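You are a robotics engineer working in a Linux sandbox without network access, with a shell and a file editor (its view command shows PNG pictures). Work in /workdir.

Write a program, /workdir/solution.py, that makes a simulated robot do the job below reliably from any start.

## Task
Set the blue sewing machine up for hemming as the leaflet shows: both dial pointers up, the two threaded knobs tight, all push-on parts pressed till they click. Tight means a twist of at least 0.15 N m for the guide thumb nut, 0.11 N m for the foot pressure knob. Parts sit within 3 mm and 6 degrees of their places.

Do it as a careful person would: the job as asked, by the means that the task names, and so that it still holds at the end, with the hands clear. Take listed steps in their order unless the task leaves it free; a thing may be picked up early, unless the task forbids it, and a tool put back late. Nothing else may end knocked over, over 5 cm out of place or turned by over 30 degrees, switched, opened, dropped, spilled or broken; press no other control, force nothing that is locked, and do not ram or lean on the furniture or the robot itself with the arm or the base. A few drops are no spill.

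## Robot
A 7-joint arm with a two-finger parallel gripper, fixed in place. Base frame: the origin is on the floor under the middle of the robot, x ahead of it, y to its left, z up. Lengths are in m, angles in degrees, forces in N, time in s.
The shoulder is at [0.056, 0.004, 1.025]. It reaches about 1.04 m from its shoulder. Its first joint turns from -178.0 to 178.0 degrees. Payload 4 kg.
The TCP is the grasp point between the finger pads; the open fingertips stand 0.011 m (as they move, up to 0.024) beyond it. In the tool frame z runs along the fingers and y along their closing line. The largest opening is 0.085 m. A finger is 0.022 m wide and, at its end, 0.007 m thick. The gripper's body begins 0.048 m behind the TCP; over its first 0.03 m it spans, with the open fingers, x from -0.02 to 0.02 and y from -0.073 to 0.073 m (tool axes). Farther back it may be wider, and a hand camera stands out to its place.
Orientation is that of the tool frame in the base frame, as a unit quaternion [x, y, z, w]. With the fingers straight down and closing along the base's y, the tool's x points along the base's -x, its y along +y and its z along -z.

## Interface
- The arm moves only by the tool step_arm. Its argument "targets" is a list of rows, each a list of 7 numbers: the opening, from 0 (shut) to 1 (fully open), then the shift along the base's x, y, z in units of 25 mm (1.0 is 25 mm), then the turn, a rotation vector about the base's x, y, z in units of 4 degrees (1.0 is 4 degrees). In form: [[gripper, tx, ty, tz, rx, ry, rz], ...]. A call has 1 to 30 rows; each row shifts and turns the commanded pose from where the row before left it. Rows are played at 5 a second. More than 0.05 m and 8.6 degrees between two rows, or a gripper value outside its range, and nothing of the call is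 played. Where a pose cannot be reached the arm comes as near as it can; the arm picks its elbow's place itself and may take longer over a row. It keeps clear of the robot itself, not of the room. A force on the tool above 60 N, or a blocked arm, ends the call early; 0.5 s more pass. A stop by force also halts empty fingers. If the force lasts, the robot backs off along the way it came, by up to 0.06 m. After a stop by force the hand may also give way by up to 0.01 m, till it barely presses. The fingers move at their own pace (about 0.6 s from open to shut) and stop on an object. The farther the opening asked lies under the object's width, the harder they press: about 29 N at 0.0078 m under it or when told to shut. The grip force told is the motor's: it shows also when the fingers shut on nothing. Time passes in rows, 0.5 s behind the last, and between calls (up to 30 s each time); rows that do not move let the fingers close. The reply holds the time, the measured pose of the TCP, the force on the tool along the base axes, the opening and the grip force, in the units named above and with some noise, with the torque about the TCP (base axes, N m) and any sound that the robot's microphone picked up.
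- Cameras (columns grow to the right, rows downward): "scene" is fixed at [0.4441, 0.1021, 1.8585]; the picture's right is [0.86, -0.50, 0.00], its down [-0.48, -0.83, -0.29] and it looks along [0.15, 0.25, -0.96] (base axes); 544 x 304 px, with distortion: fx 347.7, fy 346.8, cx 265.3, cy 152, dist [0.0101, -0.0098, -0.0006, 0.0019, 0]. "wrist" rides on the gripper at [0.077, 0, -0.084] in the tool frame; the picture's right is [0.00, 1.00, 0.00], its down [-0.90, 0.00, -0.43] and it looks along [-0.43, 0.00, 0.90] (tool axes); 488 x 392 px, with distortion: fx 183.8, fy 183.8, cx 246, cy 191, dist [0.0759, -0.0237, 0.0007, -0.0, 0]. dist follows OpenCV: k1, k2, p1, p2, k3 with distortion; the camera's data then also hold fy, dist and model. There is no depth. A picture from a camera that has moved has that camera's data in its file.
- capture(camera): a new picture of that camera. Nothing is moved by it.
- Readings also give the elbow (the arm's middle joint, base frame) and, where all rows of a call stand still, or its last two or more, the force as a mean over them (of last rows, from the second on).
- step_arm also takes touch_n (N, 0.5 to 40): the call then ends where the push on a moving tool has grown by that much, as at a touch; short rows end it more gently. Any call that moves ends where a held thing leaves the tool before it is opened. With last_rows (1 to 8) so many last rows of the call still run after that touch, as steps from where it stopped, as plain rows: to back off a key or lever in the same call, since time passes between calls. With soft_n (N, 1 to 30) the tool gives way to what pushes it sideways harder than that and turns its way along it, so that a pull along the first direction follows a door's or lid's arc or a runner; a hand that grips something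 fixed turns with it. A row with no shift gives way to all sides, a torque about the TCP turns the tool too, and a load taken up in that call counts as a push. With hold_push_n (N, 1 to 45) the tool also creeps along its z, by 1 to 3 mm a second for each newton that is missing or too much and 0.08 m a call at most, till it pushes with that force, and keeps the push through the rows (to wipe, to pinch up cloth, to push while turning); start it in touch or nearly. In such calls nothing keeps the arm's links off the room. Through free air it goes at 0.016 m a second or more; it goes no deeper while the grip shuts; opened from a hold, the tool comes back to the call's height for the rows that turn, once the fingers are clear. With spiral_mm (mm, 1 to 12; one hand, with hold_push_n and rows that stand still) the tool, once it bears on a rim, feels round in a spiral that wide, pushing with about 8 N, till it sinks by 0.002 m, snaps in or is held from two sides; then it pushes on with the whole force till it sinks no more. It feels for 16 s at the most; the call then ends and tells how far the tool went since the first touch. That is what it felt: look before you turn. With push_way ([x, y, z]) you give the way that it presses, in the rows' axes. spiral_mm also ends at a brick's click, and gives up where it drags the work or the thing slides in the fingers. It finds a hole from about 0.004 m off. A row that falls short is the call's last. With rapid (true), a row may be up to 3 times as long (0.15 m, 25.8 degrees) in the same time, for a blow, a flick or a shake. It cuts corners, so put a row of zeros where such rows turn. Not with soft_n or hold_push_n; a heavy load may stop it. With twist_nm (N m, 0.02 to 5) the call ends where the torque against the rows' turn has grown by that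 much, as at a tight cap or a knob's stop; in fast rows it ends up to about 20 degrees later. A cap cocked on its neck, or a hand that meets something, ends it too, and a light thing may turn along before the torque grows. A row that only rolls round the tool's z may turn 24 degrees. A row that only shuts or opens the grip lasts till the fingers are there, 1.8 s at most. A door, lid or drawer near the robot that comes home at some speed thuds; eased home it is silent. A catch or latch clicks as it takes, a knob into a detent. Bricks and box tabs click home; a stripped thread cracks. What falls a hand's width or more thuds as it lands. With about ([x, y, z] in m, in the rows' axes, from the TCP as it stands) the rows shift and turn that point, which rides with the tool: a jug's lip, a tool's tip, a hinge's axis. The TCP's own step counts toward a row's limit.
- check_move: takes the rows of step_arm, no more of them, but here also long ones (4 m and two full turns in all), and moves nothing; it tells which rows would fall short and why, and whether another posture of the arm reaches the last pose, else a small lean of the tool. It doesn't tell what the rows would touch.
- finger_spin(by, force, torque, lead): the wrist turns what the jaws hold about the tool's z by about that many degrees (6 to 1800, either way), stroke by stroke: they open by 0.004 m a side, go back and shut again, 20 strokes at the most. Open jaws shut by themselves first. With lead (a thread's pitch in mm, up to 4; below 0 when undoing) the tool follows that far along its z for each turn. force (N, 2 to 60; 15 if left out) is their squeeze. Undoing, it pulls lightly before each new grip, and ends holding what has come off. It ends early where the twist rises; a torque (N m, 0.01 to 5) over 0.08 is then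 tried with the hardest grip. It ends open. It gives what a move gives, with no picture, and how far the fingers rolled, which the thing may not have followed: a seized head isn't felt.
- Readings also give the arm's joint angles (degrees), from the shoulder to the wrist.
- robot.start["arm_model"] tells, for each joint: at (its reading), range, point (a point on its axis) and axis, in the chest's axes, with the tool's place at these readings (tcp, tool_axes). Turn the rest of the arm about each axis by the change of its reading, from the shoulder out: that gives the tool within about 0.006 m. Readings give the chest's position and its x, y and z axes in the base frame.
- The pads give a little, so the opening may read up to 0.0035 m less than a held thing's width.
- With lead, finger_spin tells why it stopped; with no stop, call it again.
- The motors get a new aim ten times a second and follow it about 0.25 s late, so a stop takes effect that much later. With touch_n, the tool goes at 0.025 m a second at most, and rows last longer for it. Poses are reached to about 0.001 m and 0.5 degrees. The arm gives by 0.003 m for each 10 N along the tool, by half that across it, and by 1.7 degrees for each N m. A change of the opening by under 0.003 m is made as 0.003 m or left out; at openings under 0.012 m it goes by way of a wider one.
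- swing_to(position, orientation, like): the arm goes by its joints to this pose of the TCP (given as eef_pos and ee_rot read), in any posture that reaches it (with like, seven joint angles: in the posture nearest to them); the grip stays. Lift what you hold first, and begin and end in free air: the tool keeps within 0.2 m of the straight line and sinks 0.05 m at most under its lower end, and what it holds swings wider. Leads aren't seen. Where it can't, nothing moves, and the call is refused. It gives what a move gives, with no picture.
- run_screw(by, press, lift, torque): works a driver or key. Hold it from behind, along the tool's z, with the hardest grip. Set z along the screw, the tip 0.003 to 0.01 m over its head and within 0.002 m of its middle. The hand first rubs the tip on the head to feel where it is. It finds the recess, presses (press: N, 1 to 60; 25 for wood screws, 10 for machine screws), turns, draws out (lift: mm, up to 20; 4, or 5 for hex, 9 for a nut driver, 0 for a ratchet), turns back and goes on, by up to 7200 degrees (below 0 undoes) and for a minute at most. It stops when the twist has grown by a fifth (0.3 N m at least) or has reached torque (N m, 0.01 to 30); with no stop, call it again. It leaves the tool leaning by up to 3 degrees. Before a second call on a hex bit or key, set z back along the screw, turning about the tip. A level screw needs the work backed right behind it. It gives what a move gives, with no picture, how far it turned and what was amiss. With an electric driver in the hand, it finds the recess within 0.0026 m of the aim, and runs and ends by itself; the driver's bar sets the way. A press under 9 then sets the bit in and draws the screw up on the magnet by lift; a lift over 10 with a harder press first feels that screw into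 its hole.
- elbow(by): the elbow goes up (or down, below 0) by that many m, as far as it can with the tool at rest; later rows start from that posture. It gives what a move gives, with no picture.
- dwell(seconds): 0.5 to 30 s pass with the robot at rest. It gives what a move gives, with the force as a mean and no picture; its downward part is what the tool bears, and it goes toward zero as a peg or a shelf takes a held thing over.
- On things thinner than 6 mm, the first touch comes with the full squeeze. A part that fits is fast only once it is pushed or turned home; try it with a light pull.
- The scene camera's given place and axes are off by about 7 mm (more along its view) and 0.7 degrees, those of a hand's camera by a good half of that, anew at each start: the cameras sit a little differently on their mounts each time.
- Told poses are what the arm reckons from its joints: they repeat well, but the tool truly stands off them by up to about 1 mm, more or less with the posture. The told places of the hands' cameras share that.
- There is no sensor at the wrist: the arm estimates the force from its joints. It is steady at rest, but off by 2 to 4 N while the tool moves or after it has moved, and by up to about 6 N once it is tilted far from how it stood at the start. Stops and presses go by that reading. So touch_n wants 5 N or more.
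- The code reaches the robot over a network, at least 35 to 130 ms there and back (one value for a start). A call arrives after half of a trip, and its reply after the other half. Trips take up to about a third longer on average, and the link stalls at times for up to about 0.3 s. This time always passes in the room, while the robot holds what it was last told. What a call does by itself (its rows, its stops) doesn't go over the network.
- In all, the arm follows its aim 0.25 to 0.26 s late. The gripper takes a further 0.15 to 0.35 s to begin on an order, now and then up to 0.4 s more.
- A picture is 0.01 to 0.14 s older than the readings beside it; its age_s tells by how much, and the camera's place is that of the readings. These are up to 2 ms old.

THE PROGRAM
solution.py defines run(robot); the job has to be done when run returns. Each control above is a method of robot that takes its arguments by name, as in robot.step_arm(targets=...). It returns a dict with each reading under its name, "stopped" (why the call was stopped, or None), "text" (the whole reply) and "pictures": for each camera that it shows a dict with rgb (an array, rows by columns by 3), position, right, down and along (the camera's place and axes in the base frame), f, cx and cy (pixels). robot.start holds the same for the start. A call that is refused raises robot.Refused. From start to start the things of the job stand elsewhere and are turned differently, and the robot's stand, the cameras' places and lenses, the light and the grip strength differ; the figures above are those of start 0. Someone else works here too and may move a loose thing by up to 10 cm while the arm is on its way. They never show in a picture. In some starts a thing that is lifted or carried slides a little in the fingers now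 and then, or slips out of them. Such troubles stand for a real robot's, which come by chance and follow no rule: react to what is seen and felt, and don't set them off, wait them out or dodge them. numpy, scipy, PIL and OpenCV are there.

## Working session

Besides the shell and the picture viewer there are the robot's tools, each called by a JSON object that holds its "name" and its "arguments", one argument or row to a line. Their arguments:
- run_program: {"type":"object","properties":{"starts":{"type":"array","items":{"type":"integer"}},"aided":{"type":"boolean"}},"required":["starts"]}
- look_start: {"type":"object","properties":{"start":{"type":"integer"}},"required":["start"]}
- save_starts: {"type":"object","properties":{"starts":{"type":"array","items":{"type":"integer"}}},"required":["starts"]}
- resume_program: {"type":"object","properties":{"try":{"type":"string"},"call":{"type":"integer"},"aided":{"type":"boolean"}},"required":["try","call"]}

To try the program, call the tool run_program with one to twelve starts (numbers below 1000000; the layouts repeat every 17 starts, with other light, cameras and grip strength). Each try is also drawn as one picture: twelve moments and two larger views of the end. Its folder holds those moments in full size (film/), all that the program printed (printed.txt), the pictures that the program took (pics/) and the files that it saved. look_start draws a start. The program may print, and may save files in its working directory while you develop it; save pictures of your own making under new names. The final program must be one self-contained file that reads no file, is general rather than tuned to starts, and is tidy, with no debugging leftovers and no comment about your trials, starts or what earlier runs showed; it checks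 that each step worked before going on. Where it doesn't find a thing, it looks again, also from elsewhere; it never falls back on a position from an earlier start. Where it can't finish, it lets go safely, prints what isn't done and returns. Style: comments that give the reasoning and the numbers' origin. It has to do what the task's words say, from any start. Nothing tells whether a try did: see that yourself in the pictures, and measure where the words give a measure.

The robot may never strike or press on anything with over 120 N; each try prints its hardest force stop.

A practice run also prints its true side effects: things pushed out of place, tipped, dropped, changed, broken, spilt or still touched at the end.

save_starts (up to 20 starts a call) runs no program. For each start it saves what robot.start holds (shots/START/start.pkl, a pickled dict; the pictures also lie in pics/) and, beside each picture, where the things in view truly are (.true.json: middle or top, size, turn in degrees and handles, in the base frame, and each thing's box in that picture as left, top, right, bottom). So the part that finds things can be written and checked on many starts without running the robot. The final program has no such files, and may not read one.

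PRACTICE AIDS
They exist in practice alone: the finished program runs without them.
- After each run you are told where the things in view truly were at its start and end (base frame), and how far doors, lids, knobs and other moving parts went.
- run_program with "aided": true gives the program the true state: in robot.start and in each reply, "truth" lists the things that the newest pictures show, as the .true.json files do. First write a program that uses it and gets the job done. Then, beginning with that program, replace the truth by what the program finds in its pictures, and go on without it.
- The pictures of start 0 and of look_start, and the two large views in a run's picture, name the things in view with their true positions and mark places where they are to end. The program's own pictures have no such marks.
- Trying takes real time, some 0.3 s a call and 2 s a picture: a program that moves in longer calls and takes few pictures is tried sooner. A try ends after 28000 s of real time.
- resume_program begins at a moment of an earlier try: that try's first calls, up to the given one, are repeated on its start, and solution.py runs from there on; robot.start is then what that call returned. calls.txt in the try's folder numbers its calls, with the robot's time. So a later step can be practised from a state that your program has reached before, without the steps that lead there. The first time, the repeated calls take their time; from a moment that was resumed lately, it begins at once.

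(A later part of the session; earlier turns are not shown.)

{"name": "run_program", "arguments": {
  "starts": [1000,1001,1002,1003,1004,1005,1006,1007,1008,1009,1010,1011],
  "aided": false
}}

```text
start 1000: the program ran to its end; ended at 2861 s after 1683 calls; force stops 0; side effects: none; picture: runs/045_start1000/film.png
truly, at the start (base frame, m): bobbin case middle [0.321, -0.377, 0.747], turned -8.0 degrees; wound bobbin middle [0.31, -0.306, 0.746], turned 146.0 degrees; hem guide middle [0.26, -0.179, 0.748], turned -2.0 degrees; top cover middle [0.249, -0.342, 0.746], turned -88.0 degrees; spool felt middle [0.336, -0.072, 0.754], turned -92.0 degrees; hemming thread spool middle [0.585, -0.551, 0.768], turned 54.0 degrees; bare steel bobbin middle [0.288, -0.617, 0.746], turned -103.0 degrees; bobbin cover middle [0.338, -0.006, 0.758], turned -92.0 degrees; guide thumb nut middle [0.338, -0.179, 0.745], turned -174.0 degrees; stitch dial middle [0.642, -0.328, 0.749], turned 85.0 degrees; length dial middle [0.37, -0.489, 0.749], turned 112.0 degrees; small handwheel middle [0.282, -0.547, 0.751], turned -86.0 degrees; foot pressure knob middle [0.576, -0.439, 0.749], turned -135.0 degrees; thread guide post middle [0.403, -0.003, 0.766], turned -92.0 degrees; tension wheel middle [0.5, -0.5, 0.747], turned -165.0 degrees; spool pin middle [0.401, -0.073, 0.791], turned -92.0 degrees
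truly, at the end (base frame, m): hem guide middle [0.404, -0.271, 0.803], turned -90.0 degrees; top cover middle [0.485, -0.341, 0.951], turned -90.0 degrees; spool felt middle [0.347, -0.054, 0.76], turned -177.0 degrees; hemming thread spool middle [0.585, -0.551, 0.768], turned 54.0 degrees; bare steel bobbin middle [0.485, -0.43, 0.964], turned -165.0 degrees; bobbin cover middle [0.406, -0.2, 0.797], turned 90.0 degrees; guide thumb nut middle [0.404, -0.272, 0.803], turned 147.0 degrees; stitch dial middle [0.431, -0.418, 0.906], turned -90.0 degrees; length dial middle [0.431, -0.418, 0.838], turned -90.0 degrees; small handwheel middle [0.482, -0.468, 0.906], turned 0.0 degrees; foot pressure knob middle [0.482, -0.199, 0.954], turned 89.0 degrees; thread guide post middle [0.485, -0.25, 0.966], turned 133.0 degrees; tension wheel middle [0.485, -0.297, 0.965], turned 60.0 degrees; spool pin middle [0.485, -0.365, 0.99], turned -153.0 degrees; spool cap middle [0.612, -0.236, 0.747], turned -18.0 degrees
spool felt: it slipped out of the fingers
spool felt: it was not found
spool felt: it was not found
spool felt: it was not found
spool felt: it was not found
spool felt: it was not found
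spool felt: it was not found
spool felt: it was not found
Not done: spool felt, hemming thread spool, spool cap

start 1001: the program ran to its end; ended at 2105 s after 1169 calls; force stops 0; side effects: none; picture: runs/045_start1001/film.png
truly, at the start (base frame, m): bobbin case middle [0.442, 0.425, 0.747], turned 28.0 degrees; wound bobbin middle [0.654, 0.067, 0.746], turned -117.0 degrees; hem guide middle [0.37, 0.276, 0.748], turned -149.0 degrees; top cover middle [0.339, 0.054, 0.746], turned -79.0 degrees; spool felt middle [0.5, 0.258, 0.754], turned -87.0 degrees; hemming thread spool middle [0.662, -0.096, 0.768], turned -177.0 degrees; bare steel bobbin middle [0.46, -0.278, 0.746], turned 109.0 degrees; bobbin cover middle [0.497, 0.323, 0.758], turned -87.0 degrees; guide thumb nut middle [0.361, -0.182, 0.745], turned 24.0 degrees; stitch dial middle [0.729, -0.112, 0.749], turned 156.0 degrees; length dial middle [0.429, -0.193, 0.749], turned 1.0 degrees; small handwheel middle [0.516, -0.216, 0.751], turned -102.0 degrees; foot pressure knob middle [0.31, -0.252, 0.749], turned 82.0 degrees; thread guide post middle [0.562, 0.331, 0.766], turned -87.0 degrees; tension wheel middle [0.361, -0.129, 0.747], turned -49.0 degrees; spool pin middle [0.565, 0.261, 0.791], turned -87.0 degrees
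truly, at the end (base frame, m): hem guide middle [0.453, 0.08, 0.803], turned -88.0 degrees; top cover middle [0.535, 0.009, 0.951], turned -90.0 degrees; hemming thread spool middle [0.535, -0.015, 0.993], turned -176.0 degrees; bare steel bobbin middle [0.535, -0.079, 0.964], turned 108.0 degrees; bobbin cover middle [0.456, 0.15, 0.797], turned -90.0 degrees; guide thumb nut middle [0.454, 0.078, 0.803], turned -67.0 degrees; stitch dial middle [0.481, -0.067, 0.906], turned -90.0 degrees; length dial middle [0.481, -0.067, 0.838], turned -90.0 degrees; small handwheel middle [0.532, -0.118, 0.906], turned -180.0 degrees; foot pressure knob middle [0.532, 0.151, 0.954], turned 81.0 degrees; thread guide post middle [0.535, 0.1, 0.966], turned -86.0 degrees; tension wheel middle [0.535, 0.053, 0.965], turned -32.0 degrees; spool cap middle [0.535, -0.015, 1.029], turned -83.0 degrees; leaflet middle [0.884, 0.11, 1.043], turned -90.0 degrees
bobbin cover: it slipped out of the fingers
guide thumb nut: it slipped out of the fingers
length dial: it slipped out of the fingers
The machine is set up.

start 1002: the program ran to its end; ended at 1921 s after 1068 calls; force stops 0; side effects: none; picture: runs/045_start1002/film.png
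truly, at the start (base frame, m): bobbin case middle [0.565, 0.425, 0.747], turned -134.0 degrees; wound bobbin middle [0.221, 0.43, 0.746], turned -20.0 degrees; hem guide middle [0.187, 0.314, 0.748], turned 143.0 degrees; top cover middle [0.392, 0.183, 0.746], turned -53.0 degrees; spool felt middle [0.382, 0.401, 0.754], turned -48.0 degrees; hemming thread spool middle [0.486, 0.065, 0.768], turned 14.0 degrees; bare steel bobbin middle [0.608, 0.058, 0.746], turned 100.0 degrees; bobbin cover middle [0.338, 0.45, 0.758], turned -48.0 degrees; guide thumb nut middle [0.239, 0.249, 0.745], turned 67.0 degrees; stitch dial middle [0.65, 0.337, 0.749], turned -179.0 degrees; length dial middle [0.755, 0.272, 0.749], turned 105.0 degrees; small handwheel middle [0.846, 0.148, 0.751], turned -49.0 degrees; foot pressure knob middle [0.682, 0.081, 0.749], turned 7.0 degrees; thread guide post middle [0.383, 0.497, 0.766], turned -48.0 degrees; tension wheel middle [0.686, -0.043, 0.747], turned 154.0 degrees; spool pin middle [0.429, 0.445, 0.791], turned -48.0 degrees
truly, at the end (base frame, m): hem guide middle [0.476, 0.235, 0.803], turned -45.0 degrees; top cover middle [0.584, 0.244, 0.951], turned -45.0 degrees; spool felt middle [0.601, 0.227, 0.963], turned 57.0 degrees; hemming thread spool middle [0.602, 0.226, 0.993], turned -76.0 degrees; bare steel bobbin middle [0.647, 0.181, 0.964], turned -79.0 degrees; bobbin cover middle [0.429, 0.287, 0.797], turned 135.0 degrees; guide thumb nut middle [0.478, 0.235, 0.803], turned 166.0 degrees; stitch dial middle [0.6, 0.151, 0.906], turned -45.0 degrees; length dial middle [0.6, 0.151, 0.838], turned -45.0 degrees; small handwheel middle [0.672, 0.151, 0.906], turned -135.0 degrees; foot pressure knob middle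 [0.482, 0.342, 0.954], turned -98.0 degrees; thread guide post middle [0.52, 0.308, 0.966], turned -49.0 degrees; tension wheel middle [0.553, 0.274, 0.965], turned 169.0 degrees; spool cap middle [0.601, 0.226, 1.029], turned -3.0 degrees
hemming thread spool: the fingers did not get hold of it
The machine is set up.

start 1003: the program ran to its end; ended at 1958 s after 1101 calls; force stops 0; side effects: none; picture: runs/045_start1003/film.png
truly, at the start (base frame, m): bobbin case middle [0.5, 0.193, 0.747], turned -52.0 degrees; wound bobbin middle [0.316, 0.232, 0.746], turned -114.0 degrees; hem guide middle [0.282, 0.324, 0.748], turned -43.0 degrees; top cover middle [0.442, 0.152, 0.746], turned -45.0 degrees; spool felt middle [0.361, 0.395, 0.754], turned -45.0 degrees; hemming thread spool middle [0.757, 0.159, 0.768], turned -158.0 degrees; bare steel bobbin middle [0.621, 0.072, 0.746], turned 153.0 degrees; bobbin cover middle [0.314, 0.442, 0.758], turned -45.0 degrees; stitch dial middle [0.649, 0.008, 0.749], turned -11.0 degrees; length dial middle [0.703, 0.099, 0.749], turned -109.0 degrees; small handwheel middle [0.825, 0.207, 0.751], turned 77.0 degrees; foot pressure knob middle [0.366, 0.284, 0.749], turned -101.0 degrees; thread guide post middle [0.356, 0.491, 0.766], turned -45.0 degrees; tension wheel middle [0.35, 0.156, 0.747], turned 55.0 degrees; spool pin middle [0.406, 0.442, 0.791], turned -45.0 degrees; spool cap middle [0.704, 0.391, 0.747], turned 150.0 degrees
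truly, at the end (base frame, m): hem guide middle [0.512, 0.271, 0.803], turned -45.0 degrees; top cover middle [0.62, 0.278, 0.951], turned -45.0 degrees; spool felt middle [0.637, 0.262, 0.963], turned -134.0 degrees; hemming thread spool middle [0.637, 0.262, 0.993], turned 97.0 degrees; bare steel bobbin middle [0.682, 0.215, 0.964], turned -28.0 degrees; bobbin cover middle [0.464, 0.322, 0.797], turned 135.0 degrees; guide thumb nut middle [0.513, 0.27, 0.803], turned 24.0 degrees; stitch dial middle [0.635, 0.186, 0.906], turned -45.0 degrees; length dial middle [0.635, 0.186, 0.838], turned -45.0 degrees; small handwheel middle [0.707, 0.187, 0.906], turned -135.0 degrees; foot pressure knob middle [0.517, 0.377, 0.954], turned -116.0 degrees; thread guide post middle [0.555, 0.343, 0.966], turned -45.0 degrees; tension wheel middle [0.588, 0.31, 0.965], turned -64.0 degrees; spool cap middle [0.636, 0.262, 1.029], turned -150.0 degrees
tension wheel: it was not where it had been seen
The machine is set up.

start 1004: the program ran to its end; ended at 2244 s after 1302 calls; force stops 0; side effects: none; picture: runs/045_start1004/film.png
truly, at the start (base frame, m): bobbin case middle [0.272, 0.641, 0.747], turned -111.0 degrees; wound bobbin middle [0.116, 0.405, 0.746], turned -151.0 degrees; hem guide middle [0.061, 0.329, 0.748], turned 165.0 degrees; top cover middle [0.288, 0.307, 0.746], turned -3.0 degrees; spool felt middle [0.12, 0.492, 0.754], turned -12.0 degrees; hemming thread spool middle [0.551, 0.577, 0.768], turned -22.0 degrees; bare steel bobbin middle [0.683, 0.282, 0.746], turned 56.0 degrees; bobbin cover middle [0.056, 0.506, 0.758], turned -12.0 degrees; guide thumb nut middle [0.454, 0.36, 0.745], turned -141.0 degrees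; stitch dial middle [0.581, 0.459, 0.749], turned 73.0 degrees; length dial middle [0.675, 0.444, 0.749], turned 116.0 degrees; small handwheel middle [0.583, 0.664, 0.751], turned -126.0 degrees; foot pressure knob middle [0.356, 0.376, 0.749], turned 166.0 degrees; thread guide post middle [0.064, 0.57, 0.766], turned -12.0 degrees; tension wheel middle [0.538, 0.385, 0.747], turned 67.0 degrees; spool pin middle [0.132, 0.556, 0.791], turned -12.0 degrees
truly, at the end (base frame, m): hem guide middle [0.321, 0.453, 0.803], turned 0.0 degrees; top cover middle [0.391, 0.535, 0.951], turned 0.0 degrees; spool felt middle [0.415, 0.535, 0.963], turned 79.0 degrees; hemming thread spool middle [0.415, 0.534, 0.993], turned -173.0 degrees; bare steel bobbin middle [0.48, 0.535, 0.964], turned 145.0 degrees; bobbin cover middle [0.25, 0.456, 0.797], turned -180.0 degrees; guide thumb nut middle [0.322, 0.454, 0.803], turned -132.0 degrees; stitch dial middle [0.468, 0.481, 0.906], turned 0.0 degrees; length dial middle [0.468, 0.481, 0.838], turned 0.0 degrees; small handwheel middle [0.518, 0.532, 0.906], turned -90.0 degrees; foot pressure knob middle [0.249, 0.532, 0.954], turned 61.0 degrees; thread guide post middle [0.3, 0.535, 0.966], turned -11.0 degrees; tension wheel middle [0.347, 0.535, 0.965], turned -20.0 degrees; spool cap middle [0.415, 0.535, 1.029], turned 99.0 degrees
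spool cap: it slipped out of the fingers
The machine is set up.

start 1005: the program ran to its end; ended at 1869 s after 1047 calls; force stops 0; side effects: none; picture: runs/045_start1005/film.png
truly, at the start (base frame, m): bobbin case middle [0.676, -0.115, 0.747], turned 28.0 degrees; wound bobbin middle [0.265, -0.351, 0.746], turned 118.0 degrees; hem guide middle [0.536, -0.086, 0.748], turned -107.0 degrees; top cover middle [0.202, -0.288, 0.746], turned -133.0 degrees; spool felt middle [0.593, -0.306, 0.754], turned -113.0 degrees; hemming thread spool middle [0.288, -0.68, 0.768], turned -70.0 degrees; bare steel bobbin middle [0.191, -0.53, 0.746], turned -46.0 degrees; bobbin cover middle [0.619, -0.245, 0.758], turned -113.0 degrees; guide thumb nut middle [0.31, -0.15, 0.745], turned 120.0 degrees; stitch dial middle [0.279, -0.585, 0.749], turned -37.0 degrees; length dial middle [0.105, -0.58, 0.749], turned 4.0 degrees; small handwheel middle [0.483, -0.543, 0.751], turned -65.0 degrees; foot pressure knob middle [0.122, -0.492, 0.749], turned 117.0 degrees; thread guide post middle [0.681, -0.266, 0.766], turned -113.0 degrees; tension wheel middle [0.31, -0.296, 0.747], turned -70.0 degrees; spool pin middle [0.653, -0.331, 0.791], turned -113.0 degrees
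truly, at the end (base frame, m): hem guide middle [0.377, -0.336, 0.803], turned -135.0 degrees; top cover middle [0.384, -0.443, 0.951], turned -135.0 degrees; spool felt middle [0.368, -0.46, 0.963], turned -67.0 degrees; hemming thread spool middle [0.368, -0.461, 0.993], turned -70.0 degrees; bare steel bobbin middle [0.322, -0.506, 0.964], turned -137.0 degrees; bobbin cover middle [0.428, -0.287, 0.797], turned -135.0 degrees; guide thumb nut middle [0.376, -0.337, 0.803], turned 13.0 degrees; stitch dial middle [0.292, -0.459, 0.906], turned -135.0 degrees; length dial middle [0.292, -0.459, 0.838], turned -135.0 degrees; small handwheel middle [0.293, -0.53, 0.906], turned 135.0 degrees; foot pressure knob middle [0.483, -0.34, 0.954], turned -98.0 degrees; thread guide post middle [0.449, -0.378, 0.966], turned -112.0 degrees; tension wheel middle [0.416, -0.412, 0.965], turned 35.0 degrees; spool cap middle [0.367, -0.461, 1.029], turned -117.0 degrees
length dial: it slipped out of the fingers
The machine is set up.

start 1006: the program ran to its end; ended at 2247 s after 1241 calls; force stops 0; side effects: none; picture: runs/045_start1006/film.png
truly, at the start (base frame, m): bobbin case middle [0.31, 0.59, 0.747], turned 103.0 degrees; wound bobbin middle [0.671, 0.384, 0.746], turned -95.0 degrees; hem guide middle [0.247, 0.33, 0.748], turned -177.0 degrees; top cover middle [0.442, 0.152, 0.746], turned -45.0 degrees; spool felt middle [0.396, 0.41, 0.754], turned -25.0 degrees; hemming thread spool middle [0.576, 0.067, 0.768], turned -87.0 degrees; bare steel bobbin middle [0.584, 0.001, 0.746], turned 144.0 degrees; bobbin cover middle [0.336, 0.438, 0.758], turned -25.0 degrees; guide thumb nut middle [0.402, 0.103, 0.745], turned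 -134.0 degrees; stitch dial middle [0.85, 0.134, 0.749], turned 105.0 degrees; length dial middle [0.693, 0.025, 0.749], turned -65.0 degrees; small handwheel middle [0.803, 0.308, 0.751], turned 106.0 degrees; foot pressure knob middle [0.375, 0.288, 0.749], turned -31.0 degrees; thread guide post middle [0.359, 0.499, 0.766], turned -25.0 degrees; tension wheel middle [0.735, 0.071, 0.747], turned -157.0 degrees; spool pin middle [0.423, 0.469, 0.791], turned -25.0 degrees
truly, at the end (base frame, m): hem guide middle [0.512, 0.271, 0.803], turned -44.0 degrees; top cover middle [0.619, 0.279, 0.951], turned -45.0 degrees; hemming thread spool middle [0.637, 0.262, 0.993], turned 124.0 degrees; bare steel bobbin middle [0.682, 0.216, 0.964], turned -144.0 degrees; bobbin cover middle [0.464, 0.322, 0.797], turned 135.0 degrees; guide thumb nut middle [0.513, 0.27, 0.803], turned 84.0 degrees; stitch dial middle [0.635, 0.186, 0.906], turned -45.0 degrees; length dial middle [0.635, 0.186, 0.838], turned -45.0 degrees; small handwheel middle [0.707, 0.187, 0.906], turned 45.0 degrees; foot pressure knob middle [0.517, 0.377, 0.954], turned 59.0 degrees; thread guide post middle [0.555, 0.343, 0.966], turned -25.0 degrees; tension wheel middle [0.588, 0.31, 0.965], turned 128.0 degrees; spool cap middle [0.636, 0.262, 1.029], turned 69.0 degrees
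wound bobbin: it slipped out of the fingers
wound bobbin: it slipped out of the fingers
bare steel bobbin: the fingers did not get hold of it
The machine is set up.

start 1007: the program ran to its end; ended at 1896 s after 1048 calls; force stops 0; side effects: none; picture: runs/045_start1007/film.png
truly, at the start (base frame, m): bobbin case middle [0.357, 0.036, 0.747], turned -74.0 degrees; wound bobbin middle [0.705, 0.085, 0.746], turned 3.0 degrees; hem guide middle [0.372, -0.049, 0.748], turned 32.0 degrees; top cover middle [0.37, -0.305, 0.746], turned -90.0 degrees; spool felt middle [0.618, -0.098, 0.754], turned -111.0 degrees; hemming thread spool middle [0.406, -0.552, 0.768], turned 69.0 degrees; bare steel bobbin middle [0.31, -0.557, 0.746], turned 123.0 degrees; bobbin cover middle [0.642, -0.036, 0.758], turned -111.0 degrees; guide thumb nut middle [0.537, 0.075, 0.745], turned 44.0 degrees; stitch dial middle [0.49, -0.549, 0.749], turned 83.0 degrees; length dial middle [0.57, -0.58, 0.749], turned 73.0 degrees; small handwheel middle [0.703, -0.485, 0.751], turned 142.0 degrees; foot pressure knob middle [0.431, -0.336, 0.749], turned -24.0 degrees; thread guide post middle [0.704, -0.055, 0.766], turned -111.0 degrees; tension wheel middle [0.383, -0.456, 0.747], turned 70.0 degrees; spool pin middle [0.68, -0.12, 0.791], turned -111.0 degrees
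truly, at the end (base frame, m): hem guide middle [0.504, -0.27, 0.803], turned -90.0 degrees; top cover middle [0.585, -0.34, 0.951], turned -90.0 degrees; spool felt middle [0.586, -0.365, 0.963], turned -4.0 degrees; hemming thread spool middle [0.585, -0.365, 0.993], turned -170.0 degrees; bare steel bobbin middle [0.585, -0.43, 0.964], turned -118.0 degrees; bobbin cover middle [0.506, -0.2, 0.797], turned -90.0 degrees; guide thumb nut middle [0.504, -0.272, 0.803], turned 128.0 degrees; stitch dial middle [0.531, -0.417, 0.906], turned -90.0 degrees; length dial middle [0.531, -0.417, 0.838], turned -90.0 degrees; small handwheel middle [0.582, -0.468, 0.906], turned -180.0 degrees; foot pressure knob middle [0.582, -0.199, 0.954], turned 66.0 degrees; thread guide post middle [0.585, -0.25, 0.966], turned -111.0 degrees; tension wheel middle [0.585, -0.297, 0.965], turned 85.0 degrees; spool cap middle [0.585, -0.365, 1.029], turned 118.0 degrees
wound bobbin: it slipped out of the fingers
The machine is set up.

start 1008: the program ran to its end; ended at 1881 s after 1065 calls; force stops 0; side effects: none; picture: runs/045_start1008/film.png
truly, at the start (base frame, m): bobbin case middle [0.613, -0.312, 0.747], turned -133.0 degrees; wound bobbin middle [0.784, -0.088, 0.746], turned -81.0 degrees; hem guide middle [0.563, 0.046, 0.748], turned -35.0 degrees; top cover middle [0.386, -0.063, 0.746], turned -122.0 degrees; spool felt middle [0.636, -0.134, 0.754], turned -154.0 degrees; hemming thread spool middle [0.394, -0.602, 0.768], turned 170.0 degrees; bare steel bobbin middle [0.229, -0.232, 0.746], turned 50.0 degrees; bobbin cover middle [0.696, -0.105, 0.758], turned -154.0 degrees; stitch dial middle [0.575, -0.37, 0.749], turned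 71.0 degrees; length dial middle [0.154, -0.316, 0.749], turned -87.0 degrees; small handwheel middle [0.237, -0.457, 0.751], turned -140.0 degrees; foot pressure knob middle [0.498, -0.438, 0.749], turned 65.0 degrees; thread guide post middle [0.729, -0.161, 0.766], turned -154.0 degrees; tension wheel middle [0.257, -0.356, 0.747], turned 153.0 degrees; spool pin middle [0.666, -0.192, 0.791], turned -154.0 degrees; spool cap middle [0.303, -0.43, 0.747], turned 39.0 degrees
truly, at the end (base frame, m): hem guide middle [0.448, -0.194, 0.803], turned -135.0 degrees; top cover middle [0.455, -0.302, 0.951], turned -135.0 degrees; hemming thread spool middle [0.439, -0.319, 0.993], turned 170.0 degrees; bare steel bobbin middle [0.392, -0.365, 0.964], turned 170.0 degrees; bobbin cover middle [0.499, -0.146, 0.797], turned -135.0 degrees; guide thumb nut middle [0.447, -0.195, 0.803], turned -99.0 degrees; stitch dial middle [0.363, -0.317, 0.906], turned -135.0 degrees; length dial middle [0.363, -0.317, 0.838], turned -135.0 degrees; small handwheel middle [0.363, -0.389, 0.906], turned -45.0 degrees; foot pressure knob middle [0.554, -0.199, 0.954], turned 80.0 degrees; thread guide post middle [0.52, -0.237, 0.966], turned -154.0 degrees; tension wheel middle [0.486, -0.27, 0.965], turned 138.0 degrees; spool cap middle [0.439, -0.319, 1.029], turned -80.0 degrees; leaflet middle [0.773, -0.477, 1.043], turned -135.0 degrees
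hem guide: it slipped out of the fingers
guide thumb nut: the fingers met something above it
guide thumb nut: the fingers met something above it
The machine is set up.

start 1009: the program ran to its end; ended at 2670 s after 1459 calls; force stops 0; side effects: none; picture: runs/045_start1009/film.png
truly, at the start (base frame, m): bobbin case middle [0.274, 0.448, 0.747], turned 118.0 degrees; wound bobbin middle [0.681, 0.261, 0.746], turned -21.0 degrees; hem guide middle [0.431, 0.646, 0.748], turned 38.0 degrees; top cover middle [0.31, 0.237, 0.746], turned 80.0 degrees; spool felt middle [0.495, 0.468, 0.754], turned -108.0 degrees; hemming thread spool middle [0.69, 0.042, 0.768], turned 95.0 degrees; bare steel bobbin middle [0.587, 0.006, 0.746], turned -147.0 degrees; bobbin cover middle [0.515, 0.531, 0.758], turned -108.0 degrees; stitch dial middle [0.486, 0.014, 0.749], turned 146.0 degrees; length dial middle [0.352, 0.029, 0.749], turned -136.0 degrees; small handwheel middle [0.437, -0.071, 0.751], turned -43.0 degrees; foot pressure knob middle [0.339, -0.036, 0.749], turned 170.0 degrees; thread guide post middle [0.578, 0.516, 0.766], turned -108.0 degrees; tension wheel middle [0.389, 0.148, 0.747], turned 107.0 degrees; spool cap middle [0.649, 0.211, 0.747], turned -101.0 degrees
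truly, at the end (base frame, m): hem guide middle [0.453, 0.28, 0.803], turned -90.0 degrees; top cover middle [0.535, 0.209, 0.951], turned -90.0 degrees; spool felt middle [0.535, 0.185, 0.963], turned 1.0 degrees; hemming thread spool middle [0.536, 0.186, 0.993], turned -55.0 degrees; bare steel bobbin middle [0.535, 0.12, 0.964], turned 64.0 degrees; bobbin cover middle [0.456, 0.35, 0.797], turned -90.0 degrees; guide thumb nut middle [0.454, 0.278, 0.803], turned -14.0 degrees; stitch dial middle [0.481, 0.133, 0.906], turned -90.0 degrees; length dial middle [0.481, 0.133, 0.838], turned -90.0 degrees; small handwheel middle [0.532, 0.082, 0.906], turned -180.0 degrees; foot pressure knob middle [0.532, 0.351, 0.954], turned 75.0 degrees; thread guide post middle [0.535, 0.3, 0.966], turned -138.0 degrees; tension wheel middle [0.535, 0.253, 0.965], turned 15.0 degrees; spool cap middle [0.535, 0.185, 1.029], turned 49.0 degrees; leaflet middle [0.884, 0.31, 1.043], turned -90.0 degrees
bobbin case: it slipped out of the fingers
foot pressure knob: the fingers did not get hold of it
thread guide post: it slipped out of the fingers
spool pin: it was not where it had been seen
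spool pin: the hand cannot get at it
spool felt: it has shifted
The machine is set up.

start 1010: the program ran to its end; ended at 1957 s after 1049 calls; force stops 0; side effects: none; picture: runs/045_start1010/film.png
truly, at the start (base frame, m): wound bobbin middle [0.162, 0.487, 0.746], turned 167.0 degrees; hem guide middle [0.203, 0.309, 0.748], turned 153.0 degrees; top cover middle [0.406, 0.183, 0.746], turned -45.0 degrees; spool felt middle [0.309, 0.464, 0.754], turned -38.0 degrees; hemming thread spool middle [0.71, 0.284, 0.768], turned 80.0 degrees; bare steel bobbin middle [0.493, 0.019, 0.746], turned -33.0 degrees; bobbin cover middle [0.257, 0.505, 0.758], turned -38.0 degrees; guide thumb nut middle [0.165, 0.565, 0.745], turned 51.0 degrees; stitch dial middle [0.63, 0.393, 0.749], turned 70.0 degrees; length dial middle [0.673, 0.202, 0.749], turned 150.0 degrees; small handwheel middle [0.532, 0.075, 0.751], turned 38.0 degrees; foot pressure knob middle [0.61, 0.023, 0.749], turned -5.0 degrees; thread guide post middle [0.293, 0.559, 0.766], turned -38.0 degrees; tension wheel middle [0.608, 0.156, 0.747], turned 153.0 degrees; spool pin middle [0.348, 0.516, 0.791], turned -38.0 degrees; spool cap middle [0.84, 0.257, 0.747], turned -115.0 degrees
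truly, at the end (base frame, m): hem guide middle [0.406, 0.306, 0.803], turned -45.0 degrees; top cover middle [0.513, 0.313, 0.951], turned -45.0 degrees; spool felt middle [0.53, 0.297, 0.963], turned 69.0 degrees; hemming thread spool middle [0.53, 0.297, 0.993], turned 79.0 degrees; bare steel bobbin middle [0.576, 0.251, 0.964], turned -33.0 degrees; bobbin cover middle [0.358, 0.358, 0.797], turned 135.0 degrees; guide thumb nut middle [0.407, 0.305, 0.803], turned 154.0 degrees; stitch dial middle [0.529, 0.222, 0.906], turned -45.0 degrees; length dial middle [0.529, 0.222, 0.838], turned -45.0 degrees; small handwheel middle [0.601, 0.222, 0.906], turned -135.0 degrees; foot pressure knob middle [0.411, 0.412, 0.954], turned 0.0 degrees; thread guide post middle [0.449, 0.378, 0.966], turned -37.0 degrees; tension wheel middle [0.482, 0.345, 0.965], turned 48.0 degrees; spool cap middle [0.531, 0.297, 1.029], turned 172.0 degrees
spool cap: the fingers did not get hold of it
The machine is set up.

start 1011: the program ran to its end; ended at 2833 s after 1632 calls; force stops 0; side effects: hm stitch on the floor; picture: runs/045_start1011/film.png
truly, at the start (base frame, m): bobbin case middle [0.381, -0.681, 0.747], turned 180.0 degrees; wound bobbin middle [0.462, -0.387, 0.746], turned 131.0 degrees; hem guide middle [0.63, -0.437, 0.748], turned 10.0 degrees; top cover middle [0.245, -0.32, 0.746], turned -180.0 degrees; spool felt middle [0.465, -0.472, 0.754], turned -174.0 degrees; hemming thread spool middle [-0.017, -0.566, 0.768], turned -101.0 degrees; bare steel bobbin middle [0.037, -0.281, 0.746], turned -10.0 degrees; bobbin cover middle [0.53, -0.465, 0.758], turned -174.0 degrees; guide thumb nut middle [0.472, -0.24, 0.745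], turned -114.0 degrees; stitch dial middle [0.066, -0.469, 0.749], turned -95.0 degrees; length dial middle [0.095, -0.657, 0.749], turned 30.0 degrees; small handwheel middle [-0.01, -0.49, 0.751], turned -103.0 degrees; foot pressure knob middle [0.038, -0.374, 0.749], turned -53.0 degrees; thread guide post middle [0.542, -0.529, 0.766], turned -174.0 degrees; tension wheel middle [0.26, -0.379, 0.747], turned -38.0 degrees; spool pin middle [0.473, -0.537, 0.791], turned -174.0 degrees
truly, at the end (base frame, m): hem guide middle [0.28, -0.453, 0.803], turned -177.0 degrees; top cover middle [0.245, -0.32, 0.746], turned -180.0 degrees; spool felt middle [0.465, -0.472, 0.754], turned -174.0 degrees; hemming thread spool middle [-0.017, -0.566, 0.768], turned -101.0 degrees; bare steel bobbin middle [0.037, -0.281, 0.746], turned -10.0 degrees; bobbin cover middle [0.35, -0.456, 0.797], turned 180.0 degrees; guide thumb nut middle [0.278, -0.454, 0.803], turned -72.0 degrees; length dial middle [0.133, -0.481, 0.838], turned 180.0 degrees; small handwheel middle [-0.01, -0.49, 0.751], turned -103.0 degrees; foot pressure knob middle [0.038, -0.374, 0.749], turned -53.0 degrees; thread guide post middle [0.542, -0.529, 0.766], turned -174.0 degrees; tension wheel middle [0.26, -0.379, 0.747], turned -38.0 degrees; spool pin middle [0.473, -0.537, 0.791], turned -174.0 degrees; spool cap middle [0.199, -0.382, 0.747], turned 2.0 degrees
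stitch dial: it slipped out of the fingers
stitch dial: the fingers did not get hold of it
stitch dial: the hand cannot get at it
stitch dial: the fingers did not get hold of it
stitch dial: it slipped out of the fingers
stitch dial: the hand cannot get at it
stitch dial: it has shifted
stitch dial: the fingers did not get hold of it
Not done: stitch dial, small handwheel, top cover, foot pressure knob, thread guide post, tension wheel, bare steel bobbin, spool pin, spool felt, hemming thread spool, spool cap
```

View /workdir/runs/045_start1000/film.png

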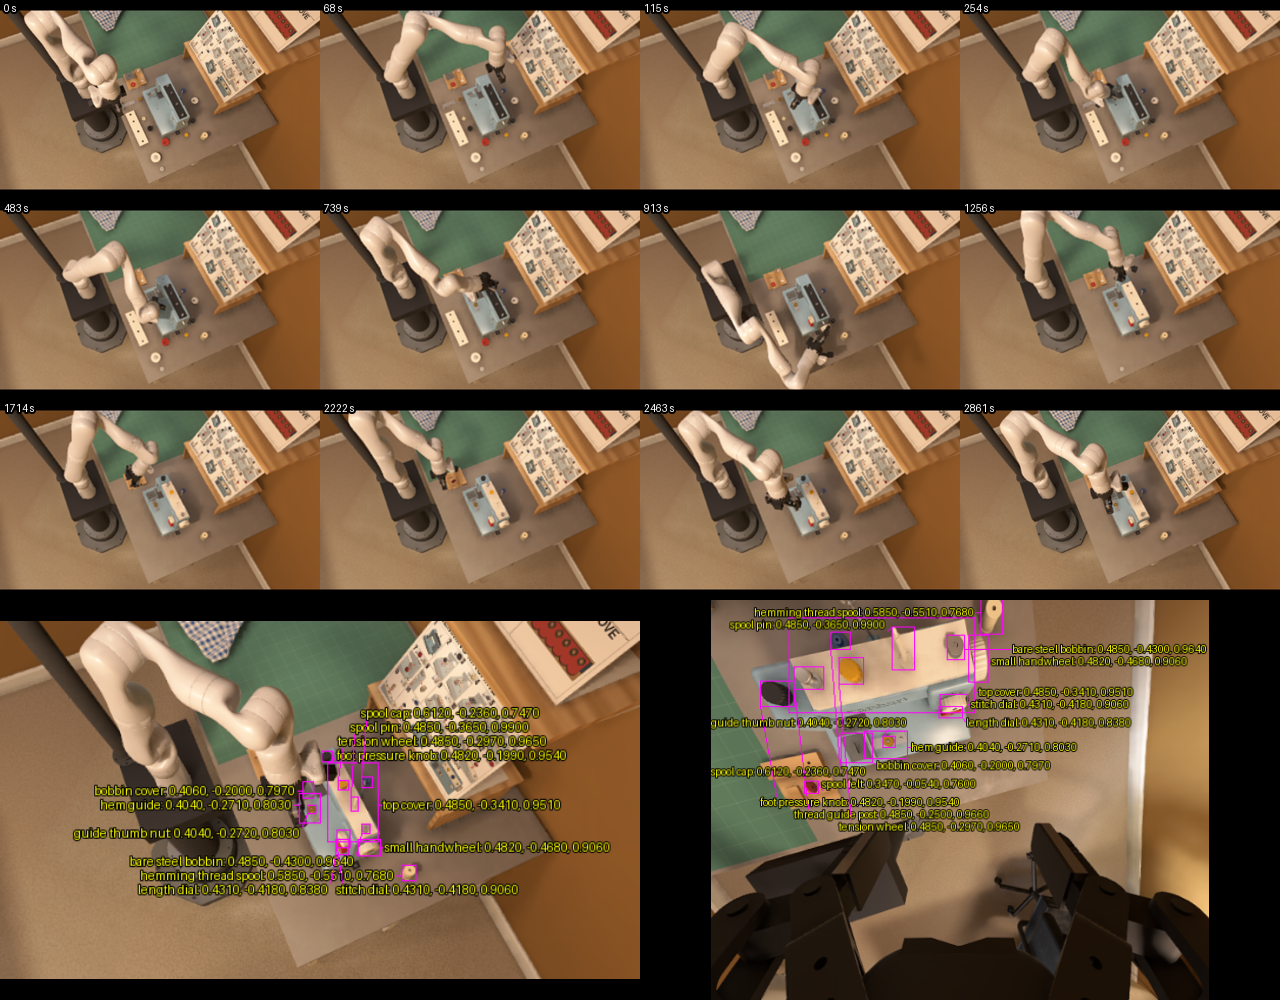

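```bash
cd /workdir; ls runs/045_start1000 runs/045_start1000/film; ls runs/045_start1000/pics | wc -l; head -5 runs/045_start1000/calls.txt; cat runs/045_start1000/printed.txt | head -30
```

```text
runs/045_start1000:
calls.txt
film
film.png
pics
printed.txt
solution.py

runs/045_start1000/film:
00_0s.png
01_68s.png
02_115s.png
03_254s.png
04_483s.png
05_739s.png
06_913s.png
07_1256s.png
08_1714s.png
09_2222s.png
10_2463s.png
11_2861s.png
298
1 0.1 s capture
2 2.5 s swing_to
3 4.7 s swing_to
4 6.9 s swing_to
5 9.2 s swing_to
spool felt: it slipped out of the fingers
spool felt: it was not found
spool felt: it was not found
spool felt: it was not found
spool felt: it was not found
spool felt: it was not found
spool felt: it was not found
spool felt: it was not found
Not done: spool felt, hemming thread spool, spool cap
```

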